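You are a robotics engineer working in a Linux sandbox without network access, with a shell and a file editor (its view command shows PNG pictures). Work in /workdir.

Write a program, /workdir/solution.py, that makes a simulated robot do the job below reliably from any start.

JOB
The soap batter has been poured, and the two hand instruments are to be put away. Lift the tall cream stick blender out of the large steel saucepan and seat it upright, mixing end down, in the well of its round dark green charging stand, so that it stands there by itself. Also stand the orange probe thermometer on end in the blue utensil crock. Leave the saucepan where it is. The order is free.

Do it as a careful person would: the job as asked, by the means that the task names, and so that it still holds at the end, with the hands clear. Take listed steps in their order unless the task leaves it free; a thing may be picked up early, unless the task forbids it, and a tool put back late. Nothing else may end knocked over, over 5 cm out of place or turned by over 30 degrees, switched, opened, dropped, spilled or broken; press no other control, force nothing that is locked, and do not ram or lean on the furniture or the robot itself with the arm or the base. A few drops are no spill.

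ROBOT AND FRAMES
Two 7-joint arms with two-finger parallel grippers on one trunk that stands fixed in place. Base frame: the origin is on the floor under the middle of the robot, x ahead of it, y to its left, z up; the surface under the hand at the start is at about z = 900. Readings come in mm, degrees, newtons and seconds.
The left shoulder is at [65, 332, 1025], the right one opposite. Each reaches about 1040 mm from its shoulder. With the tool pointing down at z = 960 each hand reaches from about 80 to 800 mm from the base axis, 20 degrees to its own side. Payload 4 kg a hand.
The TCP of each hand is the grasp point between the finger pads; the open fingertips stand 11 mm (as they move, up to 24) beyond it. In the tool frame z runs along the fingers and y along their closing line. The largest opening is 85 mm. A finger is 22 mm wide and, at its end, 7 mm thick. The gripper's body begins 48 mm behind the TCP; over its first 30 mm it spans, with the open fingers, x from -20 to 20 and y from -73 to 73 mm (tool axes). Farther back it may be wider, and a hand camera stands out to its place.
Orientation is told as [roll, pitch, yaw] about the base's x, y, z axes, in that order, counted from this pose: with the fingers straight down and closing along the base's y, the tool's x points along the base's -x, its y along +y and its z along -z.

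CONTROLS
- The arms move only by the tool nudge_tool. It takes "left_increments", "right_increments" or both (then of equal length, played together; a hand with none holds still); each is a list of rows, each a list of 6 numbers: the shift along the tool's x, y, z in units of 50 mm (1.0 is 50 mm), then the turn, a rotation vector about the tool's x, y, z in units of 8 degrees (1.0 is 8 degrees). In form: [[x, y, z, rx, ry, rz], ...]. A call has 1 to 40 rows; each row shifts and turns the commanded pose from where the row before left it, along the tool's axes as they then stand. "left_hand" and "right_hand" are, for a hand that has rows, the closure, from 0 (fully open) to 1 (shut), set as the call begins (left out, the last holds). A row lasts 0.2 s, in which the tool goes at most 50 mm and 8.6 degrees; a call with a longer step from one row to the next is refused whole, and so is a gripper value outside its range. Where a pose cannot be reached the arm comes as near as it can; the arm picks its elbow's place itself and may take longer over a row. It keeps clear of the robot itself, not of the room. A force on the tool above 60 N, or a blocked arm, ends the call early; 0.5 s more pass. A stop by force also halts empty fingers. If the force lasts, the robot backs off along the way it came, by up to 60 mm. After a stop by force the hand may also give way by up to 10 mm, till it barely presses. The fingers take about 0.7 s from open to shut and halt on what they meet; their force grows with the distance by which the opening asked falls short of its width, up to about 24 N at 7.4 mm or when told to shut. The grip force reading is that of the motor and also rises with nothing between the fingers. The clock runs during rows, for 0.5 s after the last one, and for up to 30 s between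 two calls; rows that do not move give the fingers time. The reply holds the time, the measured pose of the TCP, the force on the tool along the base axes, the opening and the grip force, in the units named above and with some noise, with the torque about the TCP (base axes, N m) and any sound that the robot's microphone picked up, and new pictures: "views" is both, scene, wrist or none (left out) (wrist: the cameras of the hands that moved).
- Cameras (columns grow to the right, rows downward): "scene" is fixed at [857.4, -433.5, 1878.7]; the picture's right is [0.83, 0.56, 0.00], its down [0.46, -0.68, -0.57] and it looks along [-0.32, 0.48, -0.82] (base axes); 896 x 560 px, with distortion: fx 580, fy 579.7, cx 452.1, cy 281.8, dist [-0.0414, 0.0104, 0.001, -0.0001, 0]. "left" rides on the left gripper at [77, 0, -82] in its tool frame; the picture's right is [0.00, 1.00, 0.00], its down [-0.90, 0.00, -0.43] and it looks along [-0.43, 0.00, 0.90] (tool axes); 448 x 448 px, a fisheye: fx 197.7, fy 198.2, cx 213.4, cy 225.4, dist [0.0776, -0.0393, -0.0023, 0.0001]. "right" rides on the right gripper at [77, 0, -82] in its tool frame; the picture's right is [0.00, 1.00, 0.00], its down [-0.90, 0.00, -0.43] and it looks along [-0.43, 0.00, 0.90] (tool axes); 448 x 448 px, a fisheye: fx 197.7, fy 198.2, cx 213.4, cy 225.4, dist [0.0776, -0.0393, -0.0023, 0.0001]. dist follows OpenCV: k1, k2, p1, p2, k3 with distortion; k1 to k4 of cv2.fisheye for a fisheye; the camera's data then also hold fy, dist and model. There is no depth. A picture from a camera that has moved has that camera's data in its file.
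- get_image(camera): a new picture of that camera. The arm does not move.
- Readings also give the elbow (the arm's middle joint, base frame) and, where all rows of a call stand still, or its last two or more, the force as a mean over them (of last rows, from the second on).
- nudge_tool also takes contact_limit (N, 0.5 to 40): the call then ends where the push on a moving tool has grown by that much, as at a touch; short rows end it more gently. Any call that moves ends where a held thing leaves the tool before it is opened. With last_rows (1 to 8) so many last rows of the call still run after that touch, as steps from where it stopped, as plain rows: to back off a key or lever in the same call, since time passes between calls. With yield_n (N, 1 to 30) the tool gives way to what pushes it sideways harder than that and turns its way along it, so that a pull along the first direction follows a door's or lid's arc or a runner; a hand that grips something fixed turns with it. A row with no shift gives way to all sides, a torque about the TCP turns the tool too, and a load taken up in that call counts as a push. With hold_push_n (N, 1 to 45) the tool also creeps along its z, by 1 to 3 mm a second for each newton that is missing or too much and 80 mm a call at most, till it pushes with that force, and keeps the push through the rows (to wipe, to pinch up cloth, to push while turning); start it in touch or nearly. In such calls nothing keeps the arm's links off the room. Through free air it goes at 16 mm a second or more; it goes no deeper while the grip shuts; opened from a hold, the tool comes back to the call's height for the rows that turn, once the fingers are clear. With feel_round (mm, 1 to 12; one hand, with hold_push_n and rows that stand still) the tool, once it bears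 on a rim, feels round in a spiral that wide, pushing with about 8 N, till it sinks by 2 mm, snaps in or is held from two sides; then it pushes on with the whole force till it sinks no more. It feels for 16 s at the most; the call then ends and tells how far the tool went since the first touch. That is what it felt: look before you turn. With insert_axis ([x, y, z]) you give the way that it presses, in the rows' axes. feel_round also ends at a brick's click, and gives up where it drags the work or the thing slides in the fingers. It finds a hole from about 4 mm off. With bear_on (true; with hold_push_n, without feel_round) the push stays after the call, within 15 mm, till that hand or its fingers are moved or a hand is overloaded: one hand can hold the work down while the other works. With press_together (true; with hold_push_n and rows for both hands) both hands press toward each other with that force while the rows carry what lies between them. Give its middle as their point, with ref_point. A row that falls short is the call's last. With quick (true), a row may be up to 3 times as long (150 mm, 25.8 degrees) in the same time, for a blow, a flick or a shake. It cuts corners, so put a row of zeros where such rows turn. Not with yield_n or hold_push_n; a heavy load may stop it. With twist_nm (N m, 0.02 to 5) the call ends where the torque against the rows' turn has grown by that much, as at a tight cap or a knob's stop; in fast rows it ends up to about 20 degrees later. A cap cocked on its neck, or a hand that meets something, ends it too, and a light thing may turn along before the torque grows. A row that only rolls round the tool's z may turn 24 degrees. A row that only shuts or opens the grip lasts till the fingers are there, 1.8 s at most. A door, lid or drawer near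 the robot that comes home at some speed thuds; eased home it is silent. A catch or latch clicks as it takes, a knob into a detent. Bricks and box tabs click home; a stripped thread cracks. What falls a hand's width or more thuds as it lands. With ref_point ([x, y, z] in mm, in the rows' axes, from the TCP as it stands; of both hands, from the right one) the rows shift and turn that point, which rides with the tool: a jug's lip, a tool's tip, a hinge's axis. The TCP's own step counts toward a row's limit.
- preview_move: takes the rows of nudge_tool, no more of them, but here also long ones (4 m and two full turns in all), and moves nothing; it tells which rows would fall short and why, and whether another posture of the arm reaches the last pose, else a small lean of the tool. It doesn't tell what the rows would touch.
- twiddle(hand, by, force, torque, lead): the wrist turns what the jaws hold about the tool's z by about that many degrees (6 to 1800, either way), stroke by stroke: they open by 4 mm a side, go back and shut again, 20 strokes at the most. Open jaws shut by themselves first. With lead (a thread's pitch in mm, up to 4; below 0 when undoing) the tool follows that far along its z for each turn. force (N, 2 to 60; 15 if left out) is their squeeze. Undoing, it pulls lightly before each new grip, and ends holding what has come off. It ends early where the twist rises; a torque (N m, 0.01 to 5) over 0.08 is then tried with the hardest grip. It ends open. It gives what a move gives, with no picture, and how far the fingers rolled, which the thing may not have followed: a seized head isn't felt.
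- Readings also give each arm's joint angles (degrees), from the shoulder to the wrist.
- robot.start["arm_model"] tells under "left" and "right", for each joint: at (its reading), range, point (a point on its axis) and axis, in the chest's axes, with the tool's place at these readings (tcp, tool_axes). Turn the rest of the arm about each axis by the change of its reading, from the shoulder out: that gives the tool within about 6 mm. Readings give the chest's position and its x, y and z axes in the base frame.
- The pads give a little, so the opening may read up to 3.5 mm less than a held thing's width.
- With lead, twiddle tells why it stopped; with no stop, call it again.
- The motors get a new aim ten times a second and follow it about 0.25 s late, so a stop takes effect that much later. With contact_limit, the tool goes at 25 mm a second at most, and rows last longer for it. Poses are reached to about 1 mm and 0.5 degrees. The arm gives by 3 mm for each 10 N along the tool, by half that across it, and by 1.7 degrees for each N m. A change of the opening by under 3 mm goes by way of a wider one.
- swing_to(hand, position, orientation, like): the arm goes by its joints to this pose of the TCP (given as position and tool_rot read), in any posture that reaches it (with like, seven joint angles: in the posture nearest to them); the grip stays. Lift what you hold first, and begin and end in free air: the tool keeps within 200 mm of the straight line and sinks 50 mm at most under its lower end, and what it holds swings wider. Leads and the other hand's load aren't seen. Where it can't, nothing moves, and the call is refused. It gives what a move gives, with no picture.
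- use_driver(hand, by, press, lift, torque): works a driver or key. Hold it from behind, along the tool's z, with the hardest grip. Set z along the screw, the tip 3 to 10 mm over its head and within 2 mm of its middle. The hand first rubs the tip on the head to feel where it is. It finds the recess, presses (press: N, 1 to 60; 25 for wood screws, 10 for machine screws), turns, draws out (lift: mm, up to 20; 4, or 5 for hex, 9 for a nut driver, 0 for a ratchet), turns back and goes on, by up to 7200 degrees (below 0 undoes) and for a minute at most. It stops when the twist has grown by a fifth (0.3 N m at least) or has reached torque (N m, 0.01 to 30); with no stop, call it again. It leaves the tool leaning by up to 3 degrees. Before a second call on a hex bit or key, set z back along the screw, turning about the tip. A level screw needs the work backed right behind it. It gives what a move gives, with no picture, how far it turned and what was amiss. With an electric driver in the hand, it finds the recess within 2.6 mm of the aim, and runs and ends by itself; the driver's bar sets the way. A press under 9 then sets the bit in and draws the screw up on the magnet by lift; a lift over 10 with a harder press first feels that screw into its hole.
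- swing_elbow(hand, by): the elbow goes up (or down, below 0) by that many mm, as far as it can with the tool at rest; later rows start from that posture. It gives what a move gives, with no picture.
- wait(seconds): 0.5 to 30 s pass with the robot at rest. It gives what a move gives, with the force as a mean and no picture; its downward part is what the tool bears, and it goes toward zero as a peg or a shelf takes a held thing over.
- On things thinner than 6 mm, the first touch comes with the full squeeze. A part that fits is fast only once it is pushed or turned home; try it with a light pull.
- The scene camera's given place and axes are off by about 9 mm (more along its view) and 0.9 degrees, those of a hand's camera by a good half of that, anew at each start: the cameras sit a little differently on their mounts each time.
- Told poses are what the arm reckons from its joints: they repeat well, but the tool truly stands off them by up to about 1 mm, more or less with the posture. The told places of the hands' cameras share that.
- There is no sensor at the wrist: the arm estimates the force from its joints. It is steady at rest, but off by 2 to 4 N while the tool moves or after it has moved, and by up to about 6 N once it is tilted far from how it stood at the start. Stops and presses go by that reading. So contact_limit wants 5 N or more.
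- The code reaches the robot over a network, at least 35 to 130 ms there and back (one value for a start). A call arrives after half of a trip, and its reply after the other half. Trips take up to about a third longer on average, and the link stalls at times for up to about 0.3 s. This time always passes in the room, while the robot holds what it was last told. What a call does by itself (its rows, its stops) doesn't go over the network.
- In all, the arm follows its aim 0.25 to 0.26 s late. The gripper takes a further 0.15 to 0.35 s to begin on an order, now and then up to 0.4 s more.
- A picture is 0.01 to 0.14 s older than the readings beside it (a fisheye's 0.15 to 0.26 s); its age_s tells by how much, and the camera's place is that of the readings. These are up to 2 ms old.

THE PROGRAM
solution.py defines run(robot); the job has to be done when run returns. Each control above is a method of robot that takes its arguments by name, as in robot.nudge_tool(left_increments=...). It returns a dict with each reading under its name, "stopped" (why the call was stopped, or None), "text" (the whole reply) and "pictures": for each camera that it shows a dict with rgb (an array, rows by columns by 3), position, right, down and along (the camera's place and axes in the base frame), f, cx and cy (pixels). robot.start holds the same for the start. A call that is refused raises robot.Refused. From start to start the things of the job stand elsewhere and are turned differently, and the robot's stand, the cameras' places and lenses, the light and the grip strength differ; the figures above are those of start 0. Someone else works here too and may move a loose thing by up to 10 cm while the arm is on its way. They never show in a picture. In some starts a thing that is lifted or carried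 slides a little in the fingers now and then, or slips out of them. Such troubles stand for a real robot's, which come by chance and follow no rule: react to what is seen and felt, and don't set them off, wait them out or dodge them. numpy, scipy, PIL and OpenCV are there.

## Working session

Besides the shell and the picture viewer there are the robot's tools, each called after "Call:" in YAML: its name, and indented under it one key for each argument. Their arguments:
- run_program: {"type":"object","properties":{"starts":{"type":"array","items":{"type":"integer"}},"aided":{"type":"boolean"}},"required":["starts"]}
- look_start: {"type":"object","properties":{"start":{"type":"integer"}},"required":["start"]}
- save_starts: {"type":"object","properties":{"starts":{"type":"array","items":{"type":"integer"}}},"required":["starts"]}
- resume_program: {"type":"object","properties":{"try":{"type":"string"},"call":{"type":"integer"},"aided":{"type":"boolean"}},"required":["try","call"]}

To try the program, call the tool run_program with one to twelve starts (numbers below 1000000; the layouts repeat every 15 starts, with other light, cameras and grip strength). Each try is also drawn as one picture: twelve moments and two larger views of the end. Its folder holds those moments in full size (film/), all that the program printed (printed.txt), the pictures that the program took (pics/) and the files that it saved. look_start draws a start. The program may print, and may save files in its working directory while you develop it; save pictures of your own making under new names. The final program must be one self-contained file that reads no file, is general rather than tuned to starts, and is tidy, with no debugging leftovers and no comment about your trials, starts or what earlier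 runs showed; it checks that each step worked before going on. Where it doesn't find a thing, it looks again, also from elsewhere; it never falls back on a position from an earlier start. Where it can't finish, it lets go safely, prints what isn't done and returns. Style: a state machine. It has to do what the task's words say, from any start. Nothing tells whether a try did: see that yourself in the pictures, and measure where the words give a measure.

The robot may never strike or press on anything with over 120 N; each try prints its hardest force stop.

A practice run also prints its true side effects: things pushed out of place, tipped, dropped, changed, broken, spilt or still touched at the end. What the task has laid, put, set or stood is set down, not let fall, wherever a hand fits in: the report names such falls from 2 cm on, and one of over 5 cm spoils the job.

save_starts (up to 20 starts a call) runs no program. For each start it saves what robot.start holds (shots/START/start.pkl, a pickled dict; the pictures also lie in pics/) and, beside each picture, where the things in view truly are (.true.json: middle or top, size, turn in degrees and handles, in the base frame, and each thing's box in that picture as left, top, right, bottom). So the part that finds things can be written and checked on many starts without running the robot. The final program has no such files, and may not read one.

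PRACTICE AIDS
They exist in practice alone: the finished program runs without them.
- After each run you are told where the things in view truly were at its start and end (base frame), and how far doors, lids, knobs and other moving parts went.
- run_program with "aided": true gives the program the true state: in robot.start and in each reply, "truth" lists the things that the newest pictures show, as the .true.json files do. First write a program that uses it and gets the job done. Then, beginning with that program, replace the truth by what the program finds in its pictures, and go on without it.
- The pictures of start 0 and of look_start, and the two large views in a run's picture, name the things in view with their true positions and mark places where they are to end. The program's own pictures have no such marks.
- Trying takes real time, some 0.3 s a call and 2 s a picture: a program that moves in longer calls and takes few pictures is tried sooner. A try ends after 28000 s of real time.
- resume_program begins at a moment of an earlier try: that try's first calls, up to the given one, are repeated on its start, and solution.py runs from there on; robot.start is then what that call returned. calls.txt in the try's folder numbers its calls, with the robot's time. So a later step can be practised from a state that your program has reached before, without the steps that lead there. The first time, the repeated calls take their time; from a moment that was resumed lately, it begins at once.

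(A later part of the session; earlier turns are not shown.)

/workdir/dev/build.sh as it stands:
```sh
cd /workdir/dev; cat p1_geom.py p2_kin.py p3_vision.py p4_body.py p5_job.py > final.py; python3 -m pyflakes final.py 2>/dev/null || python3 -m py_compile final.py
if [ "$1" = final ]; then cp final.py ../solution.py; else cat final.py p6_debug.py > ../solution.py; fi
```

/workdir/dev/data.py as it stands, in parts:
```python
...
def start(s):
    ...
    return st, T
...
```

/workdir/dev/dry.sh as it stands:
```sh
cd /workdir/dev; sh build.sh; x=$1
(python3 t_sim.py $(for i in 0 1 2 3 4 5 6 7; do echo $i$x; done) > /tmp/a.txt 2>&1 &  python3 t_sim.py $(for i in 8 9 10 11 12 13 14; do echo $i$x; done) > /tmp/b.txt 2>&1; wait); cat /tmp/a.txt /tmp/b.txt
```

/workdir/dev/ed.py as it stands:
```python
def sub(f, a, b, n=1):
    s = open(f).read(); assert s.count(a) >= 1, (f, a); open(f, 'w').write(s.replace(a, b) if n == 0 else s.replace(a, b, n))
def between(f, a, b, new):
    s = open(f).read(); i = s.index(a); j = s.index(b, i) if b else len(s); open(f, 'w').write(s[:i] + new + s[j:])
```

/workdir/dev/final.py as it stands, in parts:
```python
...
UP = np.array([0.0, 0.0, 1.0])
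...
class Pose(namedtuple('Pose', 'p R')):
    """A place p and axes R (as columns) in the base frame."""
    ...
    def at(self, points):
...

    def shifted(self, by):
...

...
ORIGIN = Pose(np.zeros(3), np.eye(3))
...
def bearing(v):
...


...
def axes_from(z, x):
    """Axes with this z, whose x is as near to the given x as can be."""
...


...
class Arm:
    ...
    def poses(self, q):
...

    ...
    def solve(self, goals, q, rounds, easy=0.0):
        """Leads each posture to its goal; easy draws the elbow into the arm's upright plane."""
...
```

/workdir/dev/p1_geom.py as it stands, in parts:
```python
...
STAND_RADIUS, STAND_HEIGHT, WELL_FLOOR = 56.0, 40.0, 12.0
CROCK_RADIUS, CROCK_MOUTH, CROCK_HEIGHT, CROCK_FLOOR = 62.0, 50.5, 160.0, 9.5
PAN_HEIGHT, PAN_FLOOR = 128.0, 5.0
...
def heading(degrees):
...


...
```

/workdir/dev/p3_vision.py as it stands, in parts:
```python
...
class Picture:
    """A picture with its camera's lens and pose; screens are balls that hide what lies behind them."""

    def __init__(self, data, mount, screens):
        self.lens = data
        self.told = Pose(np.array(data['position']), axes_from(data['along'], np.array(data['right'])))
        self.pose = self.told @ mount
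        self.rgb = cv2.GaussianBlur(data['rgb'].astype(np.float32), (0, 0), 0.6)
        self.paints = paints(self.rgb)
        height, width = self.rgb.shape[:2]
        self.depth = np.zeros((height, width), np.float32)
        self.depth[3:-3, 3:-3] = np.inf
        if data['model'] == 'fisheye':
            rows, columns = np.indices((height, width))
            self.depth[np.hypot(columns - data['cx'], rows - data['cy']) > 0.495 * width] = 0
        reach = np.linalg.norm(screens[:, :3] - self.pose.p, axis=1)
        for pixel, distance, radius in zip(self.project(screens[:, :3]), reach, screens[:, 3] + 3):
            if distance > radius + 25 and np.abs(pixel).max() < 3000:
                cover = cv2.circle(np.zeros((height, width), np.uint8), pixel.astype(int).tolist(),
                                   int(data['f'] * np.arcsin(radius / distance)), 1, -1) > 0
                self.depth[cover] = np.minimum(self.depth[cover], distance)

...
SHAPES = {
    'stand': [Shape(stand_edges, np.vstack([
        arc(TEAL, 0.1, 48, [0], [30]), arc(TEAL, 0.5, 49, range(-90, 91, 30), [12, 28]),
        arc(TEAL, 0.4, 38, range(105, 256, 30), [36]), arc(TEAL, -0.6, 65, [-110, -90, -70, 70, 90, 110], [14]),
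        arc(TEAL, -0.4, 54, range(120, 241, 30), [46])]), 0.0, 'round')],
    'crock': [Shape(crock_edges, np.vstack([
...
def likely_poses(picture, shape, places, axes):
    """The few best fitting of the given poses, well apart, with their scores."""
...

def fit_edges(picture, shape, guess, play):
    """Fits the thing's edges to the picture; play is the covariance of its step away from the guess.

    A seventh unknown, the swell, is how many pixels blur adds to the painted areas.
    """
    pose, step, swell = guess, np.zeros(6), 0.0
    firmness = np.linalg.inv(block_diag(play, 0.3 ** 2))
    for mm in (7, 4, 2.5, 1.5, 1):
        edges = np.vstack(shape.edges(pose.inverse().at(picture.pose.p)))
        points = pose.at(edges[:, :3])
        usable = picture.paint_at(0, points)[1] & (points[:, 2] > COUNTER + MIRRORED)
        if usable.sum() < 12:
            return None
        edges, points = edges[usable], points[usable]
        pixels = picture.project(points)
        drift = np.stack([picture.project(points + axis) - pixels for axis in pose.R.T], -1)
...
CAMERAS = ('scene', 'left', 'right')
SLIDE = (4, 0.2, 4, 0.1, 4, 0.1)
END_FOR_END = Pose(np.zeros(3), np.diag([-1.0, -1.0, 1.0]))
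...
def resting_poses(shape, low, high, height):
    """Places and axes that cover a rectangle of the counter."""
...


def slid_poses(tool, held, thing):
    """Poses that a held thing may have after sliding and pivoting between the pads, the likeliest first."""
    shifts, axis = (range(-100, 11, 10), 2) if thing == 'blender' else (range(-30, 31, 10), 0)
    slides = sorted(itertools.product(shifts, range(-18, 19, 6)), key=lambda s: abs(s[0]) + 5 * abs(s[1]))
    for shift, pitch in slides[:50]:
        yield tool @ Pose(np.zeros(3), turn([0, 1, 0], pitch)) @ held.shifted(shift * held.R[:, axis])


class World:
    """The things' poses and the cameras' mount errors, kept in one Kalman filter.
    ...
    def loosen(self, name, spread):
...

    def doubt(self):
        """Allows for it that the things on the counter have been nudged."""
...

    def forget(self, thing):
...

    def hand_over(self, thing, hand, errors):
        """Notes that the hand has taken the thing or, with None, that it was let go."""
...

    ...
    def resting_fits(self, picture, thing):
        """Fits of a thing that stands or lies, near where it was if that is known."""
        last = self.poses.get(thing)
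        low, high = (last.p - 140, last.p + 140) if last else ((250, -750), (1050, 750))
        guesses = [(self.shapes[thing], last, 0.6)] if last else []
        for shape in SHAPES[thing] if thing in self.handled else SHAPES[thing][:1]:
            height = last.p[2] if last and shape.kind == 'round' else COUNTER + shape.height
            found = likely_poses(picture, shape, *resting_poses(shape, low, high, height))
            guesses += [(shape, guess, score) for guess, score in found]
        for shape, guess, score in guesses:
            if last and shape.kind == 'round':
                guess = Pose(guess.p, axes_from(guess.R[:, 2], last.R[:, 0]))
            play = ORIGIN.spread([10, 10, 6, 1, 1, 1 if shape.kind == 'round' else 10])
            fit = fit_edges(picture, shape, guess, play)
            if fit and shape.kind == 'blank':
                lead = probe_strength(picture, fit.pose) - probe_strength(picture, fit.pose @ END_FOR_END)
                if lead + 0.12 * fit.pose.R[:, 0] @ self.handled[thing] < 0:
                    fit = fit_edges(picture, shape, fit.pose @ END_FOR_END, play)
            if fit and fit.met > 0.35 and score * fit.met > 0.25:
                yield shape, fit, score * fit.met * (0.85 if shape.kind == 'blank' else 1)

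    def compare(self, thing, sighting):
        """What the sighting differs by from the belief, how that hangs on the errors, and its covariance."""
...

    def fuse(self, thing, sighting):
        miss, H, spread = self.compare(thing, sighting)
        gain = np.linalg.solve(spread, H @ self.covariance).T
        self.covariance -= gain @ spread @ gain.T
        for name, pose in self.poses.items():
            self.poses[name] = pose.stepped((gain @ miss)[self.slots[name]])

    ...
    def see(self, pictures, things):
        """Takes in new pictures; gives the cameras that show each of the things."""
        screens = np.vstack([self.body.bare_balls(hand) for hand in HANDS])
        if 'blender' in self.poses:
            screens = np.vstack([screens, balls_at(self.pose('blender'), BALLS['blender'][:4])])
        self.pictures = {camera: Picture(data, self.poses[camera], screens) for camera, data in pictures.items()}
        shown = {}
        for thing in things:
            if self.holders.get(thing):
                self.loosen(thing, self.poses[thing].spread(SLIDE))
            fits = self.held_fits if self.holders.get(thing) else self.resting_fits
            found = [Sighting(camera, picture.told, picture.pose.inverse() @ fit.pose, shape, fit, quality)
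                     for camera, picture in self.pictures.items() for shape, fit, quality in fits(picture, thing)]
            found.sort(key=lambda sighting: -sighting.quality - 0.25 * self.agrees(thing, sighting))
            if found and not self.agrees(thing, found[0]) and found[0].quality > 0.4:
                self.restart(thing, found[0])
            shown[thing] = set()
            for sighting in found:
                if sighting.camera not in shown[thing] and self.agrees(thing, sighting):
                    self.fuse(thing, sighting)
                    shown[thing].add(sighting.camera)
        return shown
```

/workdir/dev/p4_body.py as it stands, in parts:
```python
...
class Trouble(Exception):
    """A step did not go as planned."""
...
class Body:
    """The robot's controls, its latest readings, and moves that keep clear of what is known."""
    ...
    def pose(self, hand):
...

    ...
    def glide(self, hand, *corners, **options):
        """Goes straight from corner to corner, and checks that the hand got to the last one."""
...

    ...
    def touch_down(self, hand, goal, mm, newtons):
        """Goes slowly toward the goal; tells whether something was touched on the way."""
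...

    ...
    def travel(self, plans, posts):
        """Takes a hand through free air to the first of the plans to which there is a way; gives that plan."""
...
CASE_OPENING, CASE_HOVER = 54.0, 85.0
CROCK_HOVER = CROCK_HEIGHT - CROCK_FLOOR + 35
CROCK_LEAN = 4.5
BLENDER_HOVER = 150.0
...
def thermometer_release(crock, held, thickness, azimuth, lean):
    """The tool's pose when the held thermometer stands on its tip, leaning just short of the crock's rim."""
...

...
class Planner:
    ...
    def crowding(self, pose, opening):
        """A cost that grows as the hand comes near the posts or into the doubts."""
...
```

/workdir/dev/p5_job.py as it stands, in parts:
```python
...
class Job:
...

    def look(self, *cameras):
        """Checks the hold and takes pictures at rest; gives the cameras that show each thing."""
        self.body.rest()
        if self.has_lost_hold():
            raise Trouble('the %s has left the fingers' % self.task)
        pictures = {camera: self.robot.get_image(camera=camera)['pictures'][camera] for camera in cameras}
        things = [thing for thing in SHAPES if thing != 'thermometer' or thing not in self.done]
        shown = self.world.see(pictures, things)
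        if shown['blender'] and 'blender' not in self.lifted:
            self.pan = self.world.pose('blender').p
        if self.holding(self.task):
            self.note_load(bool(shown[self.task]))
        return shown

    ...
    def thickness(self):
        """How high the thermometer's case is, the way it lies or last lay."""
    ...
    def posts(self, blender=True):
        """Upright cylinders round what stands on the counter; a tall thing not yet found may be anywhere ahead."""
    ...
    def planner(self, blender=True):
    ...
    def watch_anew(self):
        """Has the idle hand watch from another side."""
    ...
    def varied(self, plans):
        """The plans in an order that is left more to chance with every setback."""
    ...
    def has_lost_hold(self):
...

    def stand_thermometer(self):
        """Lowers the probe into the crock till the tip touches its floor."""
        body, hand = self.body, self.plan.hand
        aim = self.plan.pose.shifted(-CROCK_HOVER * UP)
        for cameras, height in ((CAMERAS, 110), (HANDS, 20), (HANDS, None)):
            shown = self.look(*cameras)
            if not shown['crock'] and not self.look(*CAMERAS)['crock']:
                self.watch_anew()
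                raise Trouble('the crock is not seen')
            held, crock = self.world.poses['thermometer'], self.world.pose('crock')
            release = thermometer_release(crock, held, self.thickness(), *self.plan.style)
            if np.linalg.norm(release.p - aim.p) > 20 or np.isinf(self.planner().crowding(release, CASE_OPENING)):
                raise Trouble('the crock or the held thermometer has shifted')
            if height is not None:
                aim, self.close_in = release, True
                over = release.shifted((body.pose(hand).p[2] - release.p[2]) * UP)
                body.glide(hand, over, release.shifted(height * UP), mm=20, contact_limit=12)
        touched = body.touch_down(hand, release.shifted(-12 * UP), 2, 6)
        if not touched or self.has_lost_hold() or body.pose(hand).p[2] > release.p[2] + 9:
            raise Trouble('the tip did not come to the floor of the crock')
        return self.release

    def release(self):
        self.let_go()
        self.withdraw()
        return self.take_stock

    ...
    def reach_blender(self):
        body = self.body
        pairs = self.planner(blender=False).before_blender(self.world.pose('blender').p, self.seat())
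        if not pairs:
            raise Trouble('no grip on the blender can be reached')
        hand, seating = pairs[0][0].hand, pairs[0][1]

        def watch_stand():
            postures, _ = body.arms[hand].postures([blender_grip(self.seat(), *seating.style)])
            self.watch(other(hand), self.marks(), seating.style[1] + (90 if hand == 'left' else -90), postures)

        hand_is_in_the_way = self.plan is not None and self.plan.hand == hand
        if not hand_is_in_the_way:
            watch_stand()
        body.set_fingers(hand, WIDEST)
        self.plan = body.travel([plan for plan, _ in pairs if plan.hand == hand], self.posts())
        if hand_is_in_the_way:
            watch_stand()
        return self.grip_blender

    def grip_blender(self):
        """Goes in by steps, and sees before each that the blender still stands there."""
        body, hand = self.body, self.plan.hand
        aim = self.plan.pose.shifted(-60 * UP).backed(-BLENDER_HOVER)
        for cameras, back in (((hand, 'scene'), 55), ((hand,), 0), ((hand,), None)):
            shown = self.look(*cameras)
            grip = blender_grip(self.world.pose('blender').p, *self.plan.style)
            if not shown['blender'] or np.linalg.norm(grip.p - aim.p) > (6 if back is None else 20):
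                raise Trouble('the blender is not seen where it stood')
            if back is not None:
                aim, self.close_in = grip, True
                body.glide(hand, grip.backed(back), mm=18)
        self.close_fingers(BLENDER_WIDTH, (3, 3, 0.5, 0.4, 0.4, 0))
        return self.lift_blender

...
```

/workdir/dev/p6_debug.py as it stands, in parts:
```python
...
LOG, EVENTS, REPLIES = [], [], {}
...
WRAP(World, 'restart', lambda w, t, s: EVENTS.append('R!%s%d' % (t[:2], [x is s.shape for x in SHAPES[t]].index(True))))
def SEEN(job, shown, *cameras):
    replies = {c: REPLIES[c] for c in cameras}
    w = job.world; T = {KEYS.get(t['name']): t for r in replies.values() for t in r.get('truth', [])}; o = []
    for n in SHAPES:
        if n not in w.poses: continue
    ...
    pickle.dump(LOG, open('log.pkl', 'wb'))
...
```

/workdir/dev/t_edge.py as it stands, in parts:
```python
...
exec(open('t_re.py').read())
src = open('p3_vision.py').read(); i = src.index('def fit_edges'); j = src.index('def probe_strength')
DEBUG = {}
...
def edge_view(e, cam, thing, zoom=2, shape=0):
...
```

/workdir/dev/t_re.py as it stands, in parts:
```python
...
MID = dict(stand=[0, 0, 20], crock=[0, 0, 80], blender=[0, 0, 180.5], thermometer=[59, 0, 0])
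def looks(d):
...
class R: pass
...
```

View /tmp/m.png

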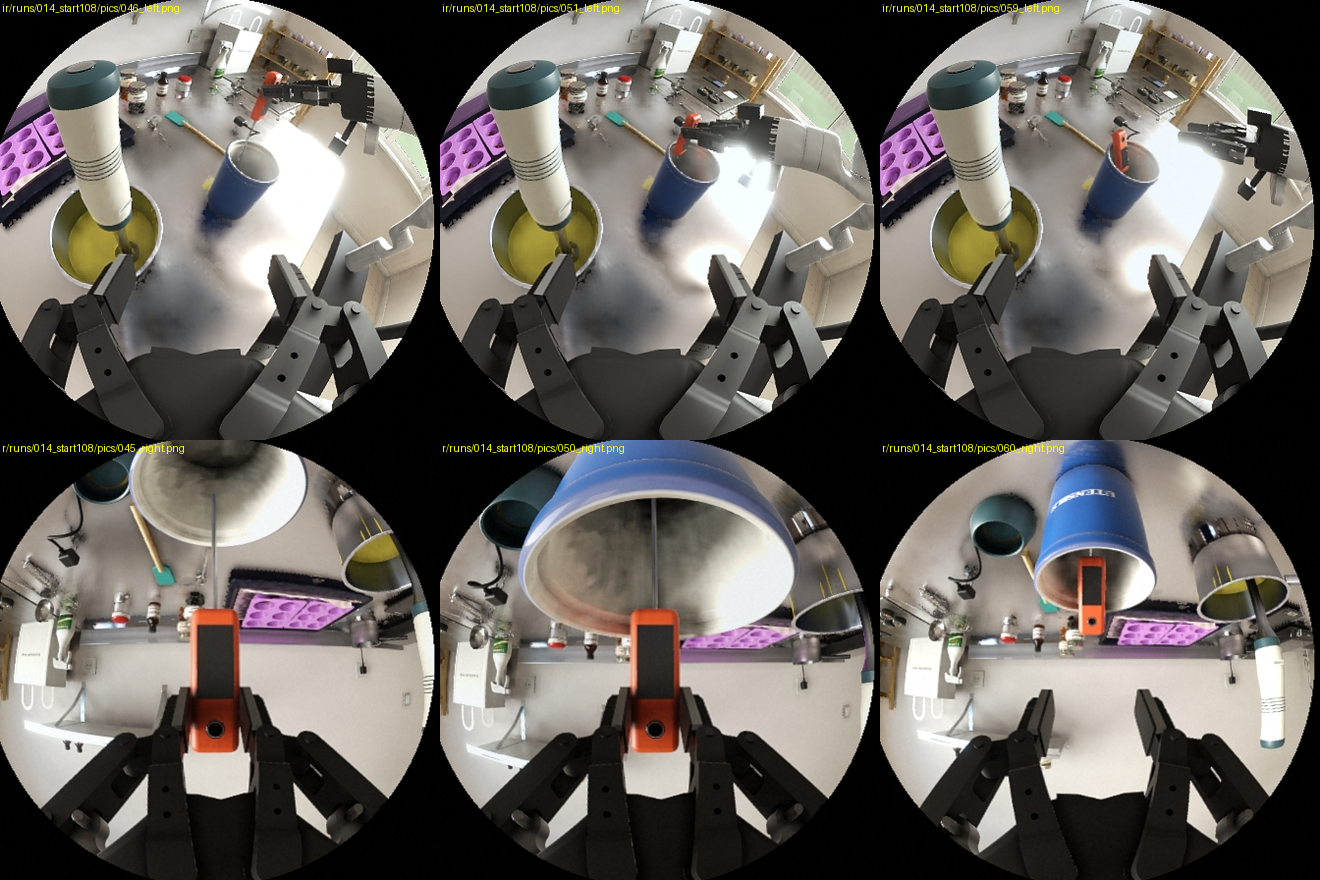

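```bash
cd /workdir/dev; cat > t_stat.py <<'EOF'
"""Replays runs; prints error statistics at looks that matter, and what was not shown."""
import sys, os; runs = sys.argv[1:]; sys.argv = ['x']
exec(open('t_re.py').read())
from multiprocessing import Pool
def one(d):
    r = R(); r.start = data.start(0)[0]; body = Body(r); w = World(body); T = {}; rows = []; state = ''
    for i, e in enumerate(looks(d)):
        st = re.findall(r'^\d+ (\w+)', e['before'], re.M); state = st[-1] if st else state
        if 'recover' in st: w.doubt()
        for t in ('thermometer', 'blender'):
            if 'lift_' + t in e['before'] and not e['holders'].get(t) and t in w.poses: w.hand_over(t, None, (1,) * 6); w.forget(t)
        for t, h in e['holders'].items():
            if h != w.holders.get(t) and t in w.poses:
                if h: w.hand_over(t, h, (1, 5, 1, 1, 1, 4) if t == 'thermometer' else (3, 3, .5, .4, .4, 0))
                else:
                    w.hand_over(t, None, (3, 3, 3, 1, 1, 0))
                    if t == 'thermometer' or w.pose(t).p[2] > 920: w.forget(t)
        body.now = e['now']; T.update(e['truth'])
        done = 'thermometer' in T and T['thermometer']['centre'][2] > 990 and not w.holders.get('thermometer')
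        shown = w.see(e['pics'], [t for t in SHAPES if t != 'thermometer' or not done]); log = ' '.join(EVENTS); EVENTS.clear()
        E = {t: w.pose(t).at(MID[t]) - e['truth'][t]['centre'] for t in SHAPES if t in w.poses and t in e['truth']}
        need = dict(grip_thermometer=('thermometer',), stand_thermometer=('thermometer', 'crock'), grip_blender=('blender',), seat_blender=('blender', 'stand')).get(state)
        if need and all(t in E for t in need):
            err = np.linalg.norm(E[need[0]] - (E[need[1]] if len(need) > 1 else 0))
            rows.append((state, err, all(shown[t] for t in need), '%s %d %s' % (d, i, ' '.join(x for x in re.findall(r'R!\w+|\w+:\w \S+', log) if any(t[:2] in x for t in need)))))
    return rows
if __name__ == '__main__':
    rows = sum(Pool(os.cpu_count()).map(one, runs, 1), [])
    for s in ('grip_thermometer', 'stand_thermometer', 'grip_blender', 'seat_blender'):
        x = [r for r in rows if r[0] == s]; v = np.array([r[1] for r in x])
        if not len(v): continue
        print(s, len(v), 'err 50/90/max', np.percentile(v, [50, 90, 100]), 'unshown', sum(not r[2] for r in x))
        for r in sorted(x, key=lambda r: -r[1] - 100 * (not r[2]))[:4]: print('    %.1f' % r[1], r[2], r[3])
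EOF
nproc; RUNS=$(cd ../runs; ls -d 013_* 014_*); time python3 t_stat.py $RUNS
```

```text
2
grip_thermometer 24 err 50/90/max [ 1.4  3.1 12.2] unshown 0
    12.2 True 014_start107 1 th:s 0.72/1
    4.4 True 013_start14 1 th:s 0.75/1 th:r 0.59/1
    3.2 True 014_start102 1 th:l 1.10/3 th:s 0.71/1
    2.8 True 013_start2 1 th:s 0.79/0 th:r 0.39/6
stand_thermometer 22 err 50/90/max [1.7 3.2 3.7] unshown 0
    3.7 True 014_start110 5 cr:l 0.78/3 cr:s 0.51/1 th:s 0.91/3 th:r 0.72/2
    3.4 True 013_start7 5 cr:s 0.74/2 cr:l 0.34/2 th:s 1.00/3 th:r 0.68/5
    3.3 True 014_start110 9 cr:l 0.79/1 cr:s 0.44/2 th:s 0.91/0 th:r 0.82/1
    3.0 True 014_start105 5 cr:l 0.77/3 cr:s 0.43/2 th:l 0.89/1 th:s 0.77/4 th:r 0.73/2
grip_blender 31 err 50/90/max [1.5 2.1 3.2] unshown 0
    3.2 True 014_start107 9 bl:s 0.81/1 bl:l 0.57/5
    3.0 True 014_start111 9 bl:s 0.84/0 bl:l 0.63/7
    2.6 True 014_start102 9 bl:s 0.86/0 bl:l 0.62/3
    2.1 True 013_start2 16 bl:s 0.86/1 bl:l 0.57/2
seat_blender 19 err 50/90/max [1.3 1.8 2.2] unshown 0
    2.2 True 013_start11 27 st:r 0.87/1 st:s 0.35/2 bl:r 0.51/3 bl:s 0.31/1
    1.9 True 014_start102 13 st:r 0.92/5 st:s 0.65/1 bl:r 0.66/1 bl:s 0.60/3
    1.8 True 013_start7 13 st:r 0.91/6 st:s 0.72/1 bl:s 0.77/2 bl:r 0.47/1
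    1.8 True 014_start106 13 st:s 0.92/1 st:r 0.85/6 bl:s 0.78/2 bl:r 0.66/2
real	2m18.301s
user	4m18.508s
sys	0m11.687s
```

```bash
cd /workdir/dev; sed -i "s/re.findall(r'^\\\\d+ (\\\\w+)', e\['before'\], re.M)/re.findall(r'^\\\\d+ (\\\\w+_\\\\w+|recover|release)', e['before'], re.M)/" t_stat.py; grep -n "findall(r'^" t_stat.py | cut -c1-120; cat > /tmp/q.py <<'EOF'
from ed import *
f='p3_vision.py'
sub(f, '''def fit_edges(picture, shape, guess, play):
    """Fits the thing's edges to the picture; play is the covariance of its step away from the guess.

    A seventh unknown, the swell, is how many pixels blur adds to the painted areas.
    """''', '''def fit_edges(picture, shape, guess, play, search=7.0):
    """Fits the thing's edges to the picture; play is the covariance of its step away from the guess.

    Edges are first sought within search mm. A seventh unknown, the swell, is how many pixels blur adds to the paint.
    """''')
sub(f, "for mm in (7, 4, 2.5, 1.5, 1):", "for mm in np.geomspace(search, 1, 5):")
sub(f, "guesses = [(self.shapes[thing], last, 0.6)] if last else []", "guesses = [(self.shapes[thing], last, 0.6, search) for search in (2, 7)] if last else []")
sub(f, "guesses += [(shape, guess, score) for guess, score in found]", "guesses += [(shape, guess, score, 7) for guess, score in found]")
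sub(f, "for shape, guess, score in guesses:", "for shape, guess, score, search in guesses:")
sub(f, '''            play = ORIGIN.spread([10, 10, 6, 1, 1, 1 if shape.kind == 'round' else 10])
            fit = fit_edges(picture, shape, guess, play)''', '''            play = ORIGIN.spread(search * np.array([1.4, 1.4, 0.9, 0.15, 0.15, 0.15 if shape.kind == 'round' else 1.4]))
            fit = fit_edges(picture, shape, guess, play, search)''')
sub(f, "SLIDE = (4, 0.2, 4, 0.1, 4, 0.1)", "SLIDE = (2, 0.2, 2, 0.1, 1.5, 0.1)")
sub(f, '''    def fuse(self, thing, sighting):
        miss, H, spread = self.compare(thing, sighting)
''', '''    def fuse(self, thing, sighting):
        """Takes the sighting in, with less weight if it is hard to believe."""
        miss, H, spread = self.compare(thing, sighting)
        spread = spread * max(miss @ np.linalg.solve(spread, miss) / 10, 1) ** 2
''')
EOF
python3 - < /tmp/q.py;  RUNS=$(cd ../runs; ls -d 013_* 014_*); time python3 t_stat.py $RUNS; sed -n 4,8p ../runs/014_start107/trace.txt | cut -c1-200
```

```text
8:        st = re.findall(r'^\d+ (\w+_\w+|recover|release)', e['before'], re.M); state = st[-1] if st else state
grip_thermometer 70 err 50/90/max [ 1.7  2.8 12. ] unshown 0
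    12.0 True 014_start107 1 th:s 0.72/1
    4.9 True 013_start14 3 th:s 0.91/1 th:r 0.77/0
    4.9 True 013_start14 2 th:s 0.85/1 th:r 0.72/1
    4.4 True 013_start14 1 th:s 0.75/1 th:r 0.60/1
stand_thermometer 70 err 50/90/max [1.9 3.7 4.2] unshown 4
    4.2 False 013_start10 11 th:l 0.82/0 th:r 0.50/3
    3.7 False 013_start10 9 th:l 0.75/3 th:r 0.54/3
    2.6 False 014_start104 8 th:r 0.73/0 th:l 0.44/11
    2.2 False 014_start104 6 th:r 0.73/0 th:l 0.72/2
grip_blender 93 err 50/90/max [1.3 2.  3. ] unshown 1
    0.8 False 014_start110 47 
    3.0 True 014_start111 9 bl:s 0.84/0 bl:l 0.64/6
    2.8 True 014_start111 10 bl:l 0.41/4
    2.8 True 014_start111 11 bl:l 0.34/1
seat_blender 60 err 50/90/max [ 1.2  2.1 12.5] unshown 0
    12.5 True 013_start2 20 st:r 0.88/1 st:s 0.87/1 bl:s 0.51/18
    5.6 True 013_start2 21 st:s 0.90/4 st:r 0.68/4 bl:r 0.78/16 bl:s 0.68/6
    2.5 True 014_start102 15 st:r 0.71/3 st:s 0.48/3 bl:r 0.82/0 bl:s 0.63/3
    2.3 True 013_start11 27 st:r 0.87/1 st:s 0.35/2 bl:r 0.54/3 bl:s 0.33/3
26 grip_thermometer right (0, -1, 0)
      look 27 stE[ 6 -9  0] crE[ 5 -7  0] blE[ 3 -9 -3] thE[ 8 -9 -1] | st:s 0.70/1 cr:s 0.64/2 bl:s 0.84/1 th:s 0.72/1
      look 32 stE[-1 -2  0] crE[-1 -1  0] blE[-1 -2 -2] thE[-1 -1 -1] | st:s 0.65/1 cr:s 0.70/9 bl:s 0.85/0 th:s 0.52/2 th:r 0.29/8
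      look 36 stE[ 0 -2  0] crE[ 0 -1  0] blE[ 0 -2 -1] thE[-1 -1 -1] | st:s 0.68/1 cr:s 0.76/5 bl:s 0.83/0 th:s 0.59/0 th:r 0.25/0
40 lift_thermometer right (0, -1, 0)
real	2m28.914s
user	4m40.025s
sys	0m10.635s
```

```bash
cd /workdir/dev; grep -n -A8 "seat_blender" ../runs/013_start2/trace.txt | cut -c1-210; cat > /tmp/q.py <<'EOF'
exec(open('t_edge.py').read())
ims=[]
L = list(looks('014_start107'))
for i in (1,2,3):
    pic, fit, im = edge_view(L[i], 'right', 'thermometer'); print(i, fit and fit.met); ims.append(im[150:750, 200:650])
row1 = np.hstack(ims); ims=[]
L = list(looks('013_start2'))
for i in (19, 20,21):
    pic, fit, im = edge_view(L[i], 'right', 'blender', zoom=1); print(i, fit and fit.met); ims.append(cv2.resize(im if fit else L[i]['pics']['right']['rgb'], (450,450)))
Image.fromarray(np.vstack([row1, np.hstack(ims)])).save('/tmp/m.png')
EOF
python3 - < /tmp/q.py
```

```text
43:187 seat_blender ('left', '')
44-      look 188 stE[ 0 -1  1] crE[ 0 -1  1] blE[ 0 -1  2] | st:r 0.88/1 st:s 0.87/1 cr:r 0.85/2 cr:s 0.62/24 bl:r 0.69/11 bl:s 0.54/5
45-      off [-1.  1. 59.] 0.5819160112601518
46-      look 194 stE[ 0 -1  1] crE[0 0 1] blE[ 0 -1  1] | st:s 0.90/4 st:r 0.73/3 cr:r 0.84/2 cr:s 0.43/15 bl:r 0.92/0 bl:s 0.68/2
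47-      off [-1.4 -1.   0.2] 0.34607213186936786
48-      look 200 stE[ 0 -1  1] crE[0 0 1] blE[-1 -1  1] | st:s 0.82/3 st:r 0.72/1 cr:r 0.94/1 cr:s 0.34/10 bl:r 0.69/0 bl:s 0.60/1
49-      seat True [-0.3 -0.5  1.1]
50-200 release ('left', '')
51-206 take_stock ('left', '')
1 0.019230769230769232
2 0.5384615384615384
3 0.4230769230769231
19 0.8095238095238095
20 0.7619047619047619
21 0.8809523809523809
```

View /tmp/m.png

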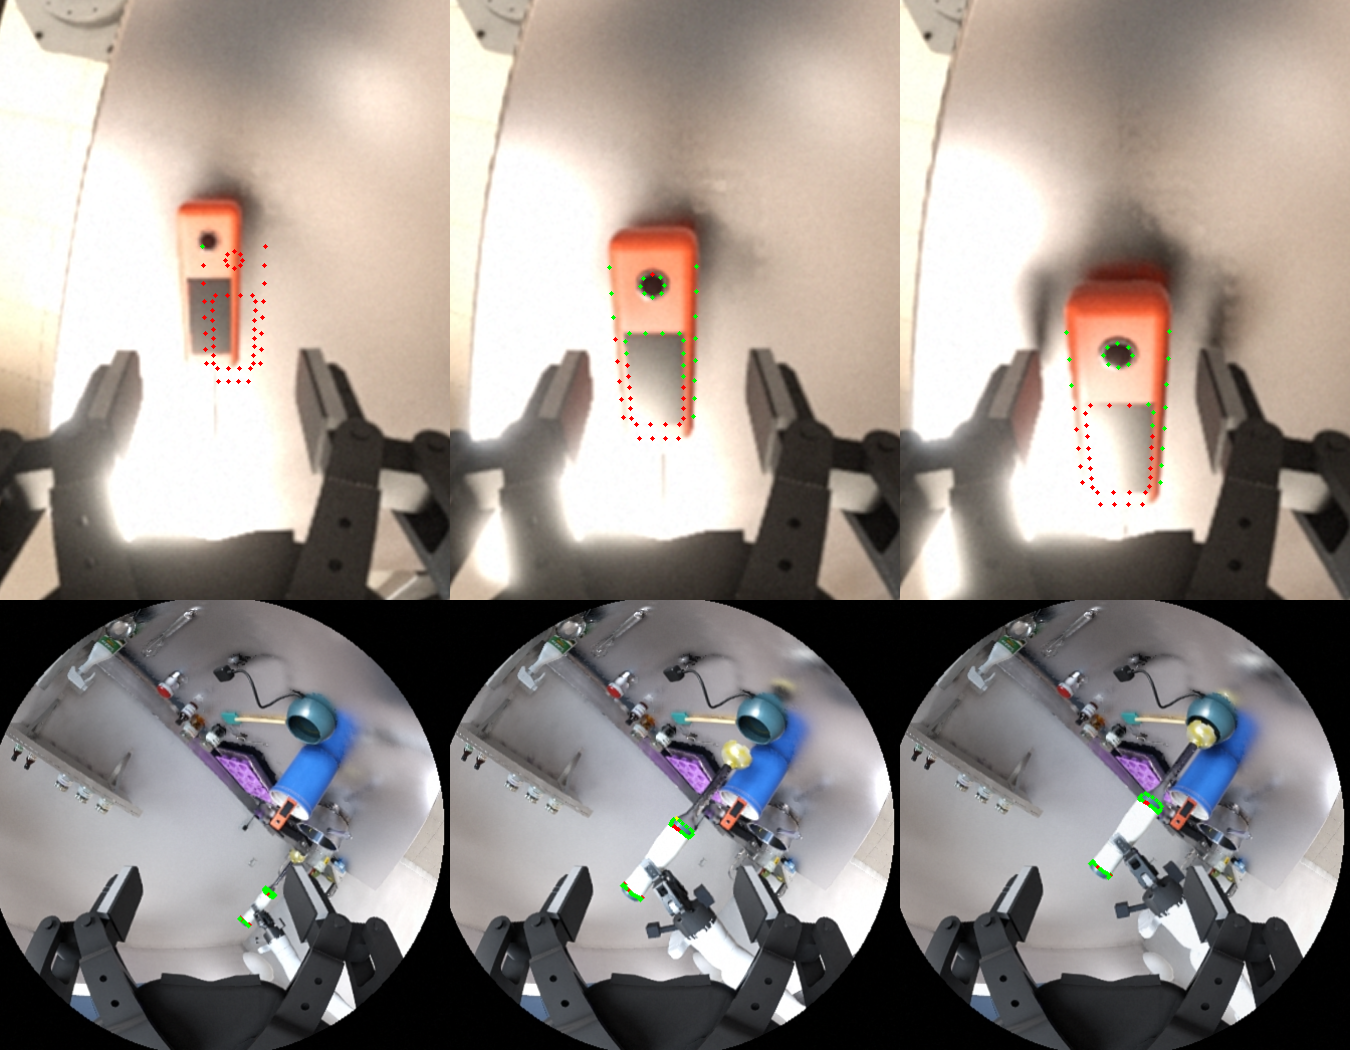

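```bash
cd /workdir/dev; cat > /tmp/q.py <<'EOF'
from ed import *
f='p3_vision.py'
sub(f, "SLIDE = (2, 0.2, 2, 0.1, 1.5, 0.1)", """CREEP = (2, 0.2, 2, 0.1, 1.5, 0.1)  # how a held thing may shift between two looks, in the tool's axes
LENGTHWISE = {'thermometer': np.eye(3)[0], 'blender': UP}""")
sub(f, '''    shifts, axis = (range(-100, 11, 10), 2) if thing == 'blender' else (range(-30, 31, 10), 0)
''', '''    shifts = range(-100, 11, 10) if thing == 'blender' else range(-30, 31, 10)
''')
sub(f, "held.shifted(shift * held.R[:, axis])", "held.shifted(shift * held.R @ LENGTHWISE[thing])")
sub(f, '''                self.loosen(thing, self.poses[thing].spread(SLIDE))''', '''                slide = ORIGIN.spread(np.append(7 * LENGTHWISE[thing], np.zeros(3)))
                self.loosen(thing, self.poses[thing].spread(CREEP) + slide)''')
sub(f, '''            if last and shape.kind == 'round':
                guess = Pose(guess.p, axes_from(guess.R[:, 2], last.R[:, 0]))
''', '''            if last and shape.kind == 'round':
                guess = Pose(guess.p, axes_from(guess.R[:, 2], last.R[:, 0]))
            if last and shape is self.shapes[thing] and np.linalg.norm(guess.p - last.p) < 25:
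                score = max(score, 0.6)
''')
sub(f, "guesses = [(self.shapes[thing], last, 0.6, search) for search in (2, 7)] if last else []", "guesses = [(self.shapes[thing], last, 0, search) for search in (2, 7)] if last else []")
EOF
python3 - < /tmp/q.py; cat > /tmp/q.py <<'EOF'
exec(open('t_edge.py').read())
L = list(looks('014_start107'))
for i in (1,2,3):
    pic, fit, im = edge_view(L[i], 'right', 'thermometer'); last = Pose(*L[i]['poses']['thermometer']); sh = SHAPES['thermometer'][0]
    for g, s in likely_poses(pic, sh, *resting_poses(sh, last.p - 140, last.p + 140, 908.5)):
        f = fit_edges(pic, sh, g, ORIGIN.spread([10,10,6,1,1,10])); print(i, g.p - last.p, bearing(g.R[:,0]) - bearing(last.R[:,0]), s, f and (f.met, f.pose.p - last.p))
EOF
python3 - < /tmp/q.py; python3 t_stat.py 014_start107 013_start2 014_start108 014_start110
```

```text
1 [-15.  15.   0.] 0.5680383484270095 0.481321365137895 (np.float64(0.40384615384615385), array([-16.1,  14.2,  -1.6]))
1 [ 5. 55.  0.] 96.56803834842704 0.45864476899926854 None
1 [-20.  70.   0.] 168.56803834842705 0.4009546345099807 None
2 [-10.   65.    0.3] 168.8310777118399 0.5409698768518865 (np.float64(0.19642857142857142), array([-16.8,  57.6,  -1.4]))
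2 [-20.    5.    0.3] -35.16892228816013 0.5383644939865917 (np.float64(0.28125), array([-21. ,   1.1,   0.7]))
2 [20.  20.   0.3] 36.83107771183987 0.5294319503662879 (np.float64(0.15625), array([21.9, 15.8,  1.5]))
3 [20.  30.   0.4] 48.769017618120955 0.5967514432067501 None
3 [-15.   75.    0.4] 168.76901761812098 0.49404205642640586 (np.float64(0.03571428571428571), array([-16.3,  76.6,   0. ]))
3 [-30.   15.    0.4] -47.23098238187906 0.4743697106743516 (np.float64(0.13043478260869565), array([-32.2,   9.6,   2.2]))
grip_thermometer 14 err 50/90/max [ 1.5  2.6 12. ] unshown 0
    12.0 True 014_start107 1 th:s 0.72/1
    2.8 True 013_start2 1 th:s 0.79/0 th:r 0.40/6
    2.1 True 013_start2 2 R!th0 th:s 0.92/0
    1.7 True 014_start110 3 th:r 1.04/1 th:s 0.81/1
stand_thermometer 18 err 50/90/max [2.2 3.4 4. ] unshown 0
    4.0 True 014_start110 6 cr:l 0.78/2 th:r 0.72/0 th:l 0.54/1
    3.6 True 014_start110 5 cr:l 0.78/3 cr:s 0.51/1 th:s 0.91/1 th:r 0.72/2
    3.3 True 014_start110 9 cr:l 0.78/1 cr:s 0.43/2 th:s 0.91/0 th:r 0.82/1
    3.3 True 014_start110 10 cr:l 0.79/1 th:r 0.72/0 th:l 0.50/0
grip_blender 36 err 50/90/max [1.1 1.9 2.3] unshown 1
    0.8 False 014_start110 47 
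    2.3 True 013_start2 18 bl:l 0.44/2
    2.3 True 013_start2 17 bl:l 0.60/1
    2.2 True 013_start2 16 bl:s 0.86/1 bl:l 0.59/1
seat_blender 9 err 50/90/max [1.  1.6 1.7] unshown 0
    1.7 True 014_start108 15 st:s 0.82/1 st:r 0.52/1 bl:s 0.79/0 bl:r 0.58/1
    1.6 True 014_start107 14 st:s 0.73/0 st:r 0.65/2 bl:r 0.66/1 bl:s 0.55/1
    1.4 True 014_start108 13 st:s 0.88/1 st:r 0.72/1 bl:r 0.51/0 bl:s 0.50/2
    1.3 True 013_start2 20 st:s 0.87/1 st:r 0.86/1 bl:r 0.58/4 bl:s 0.51/4
```

```bash
cd /workdir/dev; cat > /tmp/q.py <<'EOF'
from ed import *
f='p3_vision.py'
sub(f, '''    """A picture with its camera's lens and pose; screens are balls that hide what lies behind them."""''',
'''    """A picture with its camera's lens and pose. Screens are balls that hide what lies behind them, as glare does."""''')
sub(f, '''        if data['model'] == 'fisheye':
            rows, columns''', '''        self.depth[cv2.erode(self.rgb.min(-1), np.ones((7, 7))) > 235] = 0
        if data['model'] == 'fisheye':
            rows, columns''')
f='p5_job.py'
import re
s=open(f).read()
s=s.replace("def look(self, *cameras):", "def look(self):").replace("for camera in cameras}", "for camera in CAMERAS}")
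s=re.sub(r"self\.look\((\*CAMERAS|\*cameras|hand|hand, 'scene'|other\(hand\), 'scene')\)", "self.look()", s)
s=s.replace("for cameras, back in (((hand, 'scene'), 55), ((hand,), 0), ((hand,), None)):", "for back in (55, 0, None):")
open(f,'w').write(s)
between(f, "    def stand_thermometer(self):", "    def release(self):", '''    def stand_thermometer(self):
        """Lowers the case into the crock clear of its wall, then nearer to it till the tip touches the floor."""
        body, hand = self.body, self.plan.hand
        aim = self.plan.pose.shifted(-CROCK_HOVER * UP)
        azimuth, lean = self.plan.style
        inward = -8 * np.sign(lean) * heading(azimuth)
        for height in (110, 9, None):
            if not self.look()['crock']:
                self.watch_anew()
                raise Trouble('the crock is not seen')
            held, crock = self.world.poses['thermometer'], self.world.pose('crock')
            release = thermometer_release(crock, held, self.thickness(), azimuth, lean)
            if np.linalg.norm(release.p - aim.p) > 20 or np.isinf(self.planner().crowding(release, CASE_OPENING)):
                raise Trouble('the crock or the held thermometer has shifted')
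            aim, self.close_in = release, True
            over = release.shifted((body.pose(hand).p[2] - release.p[2]) * UP)
            if height is None:
                body.glide(hand, over, mm=3, contact_limit=12)
            else:
                body.glide(hand, over.shifted(inward), release.shifted(inward + height * UP), mm=20, contact_limit=12)
        touched = body.touch_down(hand, release.shifted(-12 * UP), 2, 6)
        if not touched or self.has_lost_hold() or body.pose(hand).p[2] > release.p[2] + 7:
            raise Trouble('the tip did not come to the floor of the crock')
        return self.release

''')
sub(f, "self.plan = body.travel([plan for plan, _ in pairs if plan.hand == hand], self.posts())", "self.plan = body.travel(self.varied(plan for plan, _ in pairs if plan.hand == hand), self.posts())")
sub('p1_geom.py', "62.0, 50.5, 160.0", "62.0, 48.0, 160.0")
sub('p4_body.py', "CROCK_LEAN = 4.5", "CROCK_LEAN = 4.0")
sub('p6_debug.py', "def SEEN(job, shown, *cameras):\n    replies = {c: REPLIES[c] for c in cameras}", "def SEEN(job, shown):\n    replies = dict(REPLIES)")
EOF
python3 - < /tmp/q.py; grep -n "look(" p5_job.py; sh build.sh; RUNS=$(cd ../runs; ls -d 013_* 014_*); time python3 t_stat.py $RUNS; cat t_world.py
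```

```text
40:    def look(self):
170:        shown = self.look()
213:        self.look()
253:            shown = self.look()
280:        self.look()
300:            if not self.look()['crock']:
350:            shown = self.look()
368:            self.look()
388:            shown = self.look()
403:        self.look()
grip_thermometer 70 err 50/90/max [ 1.7  2.8 12. ] unshown 0
    12.0 True 014_start107 1 th:s 0.72/1
    4.9 True 013_start14 3 th:s 0.91/1 th:r 0.77/0
    4.9 True 013_start14 2 th:s 0.85/1 th:r 0.72/1
    4.4 True 013_start14 1 th:s 0.75/1 th:r 0.60/1
stand_thermometer 70 err 50/90/max [1.8 3.2 4.3] unshown 4
    4.2 False 013_start10 11 th:l 0.82/0 th:r 0.53/2
    3.9 False 013_start10 9 th:l 0.75/1 th:r 0.54/3
    2.6 False 014_start104 8 th:r 0.73/0 th:l 0.44/12
    2.2 False 014_start104 6 th:r 0.73/0 th:l 0.72/2
grip_blender 93 err 50/90/max [1.3 2.  4. ] unshown 0
    4.0 True 014_start111 11 bl:l 0.37/2
    4.0 True 014_start111 10 bl:l 0.42/12
    3.9 True 014_start111 9 bl:s 0.84/0 bl:l 0.61/9
    2.7 True 014_start102 10 bl:l 0.52/1
seat_blender 60 err 50/90/max [1.2 1.9 2.4] unshown 0
    2.4 True 014_start102 15 st:r 0.68/3 st:s 0.48/3 bl:r 0.86/0 bl:s 0.63/3
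    2.3 True 014_start106 14 st:s 0.91/0 st:r 0.74/5 bl:s 0.82/0 bl:r 0.69/1
    2.1 True 013_start11 27 st:r 0.87/1 st:s 0.35/2 bl:r 0.51/3 bl:s 0.31/3
    2.0 True 014_start106 13 st:s 0.90/1 st:r 0.87/11 bl:s 0.78/2 bl:r 0.62/1
import sys, glob, itertools
args = sys.argv[1:]
__name__ = 'x'; exec(open('t_find.py').read())
def err(w, T):
    o = []
    for n in SHAPES:
        if n not in w.poses: o.append(n[:2] + ' --'); continue
        p = w.pose(n); c = p.at(dict(stand=[0, 0, 20], crock=[0, 0, 80], blender=[0, 0, 180.5], thermometer=[59, 0, 0])[n])
        s = '%s %s' % (n[:2], np.round(c - T[n]['centre']).astype(int))
        if n == 'thermometer': s += ' y%.0f t%.0f' % ((bearing(-p.R[:, 0]) - T[n]['yaw'] + 180) % 360 - 180, angle_between(p.R[:, 2], UP) - T[n]['tilt'])
        if n == 'blender': s += ' t%.1f' % (angle_between(p.R[:, 2], UP) - T[n]['tilt'])
        o.append(s)
    return ' '.join(o)
for a in args:
    if a.isdigit():
        st, T = data.start(int(a)); r = Fake(); r.start = st; body = Body(r); w = World(body); DEBUG['log'] = []
        w.see(st['pictures'], SHAPES); print(a, err(w, T), '|', ' '.join(l for l in DEBUG['log'] if 'RESTART' not in l)); continue
    st, _ = data.start(int(a.split('start')[1])); r = Fake(); r.start = st; body = Body(r); w = World(body); things = list(SHAPES); print(a)
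    for tag, es in itertools.groupby(data.run('../runs/' + a), lambda e: (e['tag'], e['now']['time'])):
        es = list(es); tag = tag[0]; t0 = time.time(); DEBUG['log'] = []
        if tag == 'th_lift': w.hand_over('thermometer', 'right' if es[0]['now']['right_opening'] < 40 else 'left', [1, 5, 1, 1, 1, 4])
        if tag == 'bl_grip': w.hand_over('blender', 'left', [3, 3, 0.5, 0.4, 0.4, 0])
        if tag == 'th_free': w.hand_over('thermometer', None, [0] * 6); things.remove('thermometer')
        if tag == 'bl_done': w.hand_over('blender', None, [3, 3, 2, 1, 1, 0])
        body.now = es[0]['now']
        w.see({e['name']: e['pic'] for e in es}, things)
        print(' %-8s' % tag, err(w, es[-1]['T']), '|', ' '.join(l for l in DEBUG['log'] if tag != 'start' or 'RESTART' not in l), '%.1fs' % (time.time() - t0))
real	2m37.658s
user	4m58.460s
sys	0m10.255s
```

```bash
cd /workdir/dev; sh dry.sh | cut -c1-150
```

```text
0 OK [1, 1] t=96 cpu=5 r(10, -1, 0) 4.3 W[ 508  326 1179]-71 r(100, -4.0) 2.1 l 0.8 W[ 653 -269 1119]74 11
1 OK [1, 1] t=89 cpu=5 r(0, 1, 0) 5.1 W[ 587  257 1214]-66 r(80, -4.0) 2.9 l 0.7 W[ 541 -352 1142]38 10
2 OK [1, 1] t=92 cpu=6 r(0, -1, 0) 2.7 W[ 550  286 1227]-66 r(0, -4.0) 1.9 l 0.7 W[ 404 -250 1244]39 10
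3 OK [1, 1] t=89 cpu=5 r(30, 1, 0) 3.3 W[ 568  335 1201]-60 r(340, 4.0) 1.3 l 0.6 W[ 492 -275 1145]51 12
4 OK [1, 1] t=100 cpu=5 r(0, -1, 0) 3.9 W[ 595  372 1172]-67 r(40, -4.0) 1.3 l 0.3 W[ 627 -316 1204]63 13
5 OK [1, 1] t=90 cpu=5 r(30, 1, 0) 2.1 W[ 335  381 1097]-66 r(0, 4.0) 1.4 l 0.5 W[ 453 -261 1148]54 12
6 OK [1, 1] t=98 cpu=5 r(30, 1, 0) 3.5 W[ 562  386 1150]-62 r(0, 4.0) 1.3 l 0.7 W[ 401 -291 1141]60 13
7 OK [1, 1] t=93 cpu=4 r(30, 1, 0) 3.4 W[ 441  300 1161]-69 r(100, 4.0) 1.1 l 0.2 W[ 453 -333 1229]30 12
8 OK [1, 1] t=91 cpu=6 r(10, 1, 0) 4.2 W[ 397  223 1128]-78 r(80, -4.0) 1.9 l 0.9 W[ 490 -298 1245]27 12
9 OK [1, 1] t=90 cpu=5 r(10, -1, 0) 4.1 W[ 347  558 1163]-29 r(60, -4.0) 2.1 l 0.9 W[ 492 -275 1145]51 11
10 OK [1, 1] t=84 cpu=6 r(20, -1, 0) 2.6 W[ 468  375 1169]-70 r(40, 4.0) 0.7 l 0.8 W[ 554 -292 1181]58 11
11 OK [1, 1] t=103 cpu=6 r(0, -1, 0) 2.6 W[ 579  235 1137]-70 r(40, -4.0) 1.3 l 0.4 W[ 522 -345 1161]46 13
12 OK [1, 1] t=89 cpu=6 l(40, 1, 0) 4.3 W[ 254 -183 1506]37 l(0, -4.0) 1.5 l 2.1 W[ 429 -444 1221]22 11
13 OK [1, 1] t=99 cpu=5 r(30, 1, 0) 2.1 W[ 373  244 1123]-70 r(340, 4.0) 1.3 l 0.5 W[ 560 -449 1189]46 14
14 OK [1, 1] t=83 cpu=6 r(0, -1, 0) 2.2 W[ 506  459 1118]-71 r(40, -4.0) 1.3 l 1.3 W[ 453 -261 1148]54 9
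```

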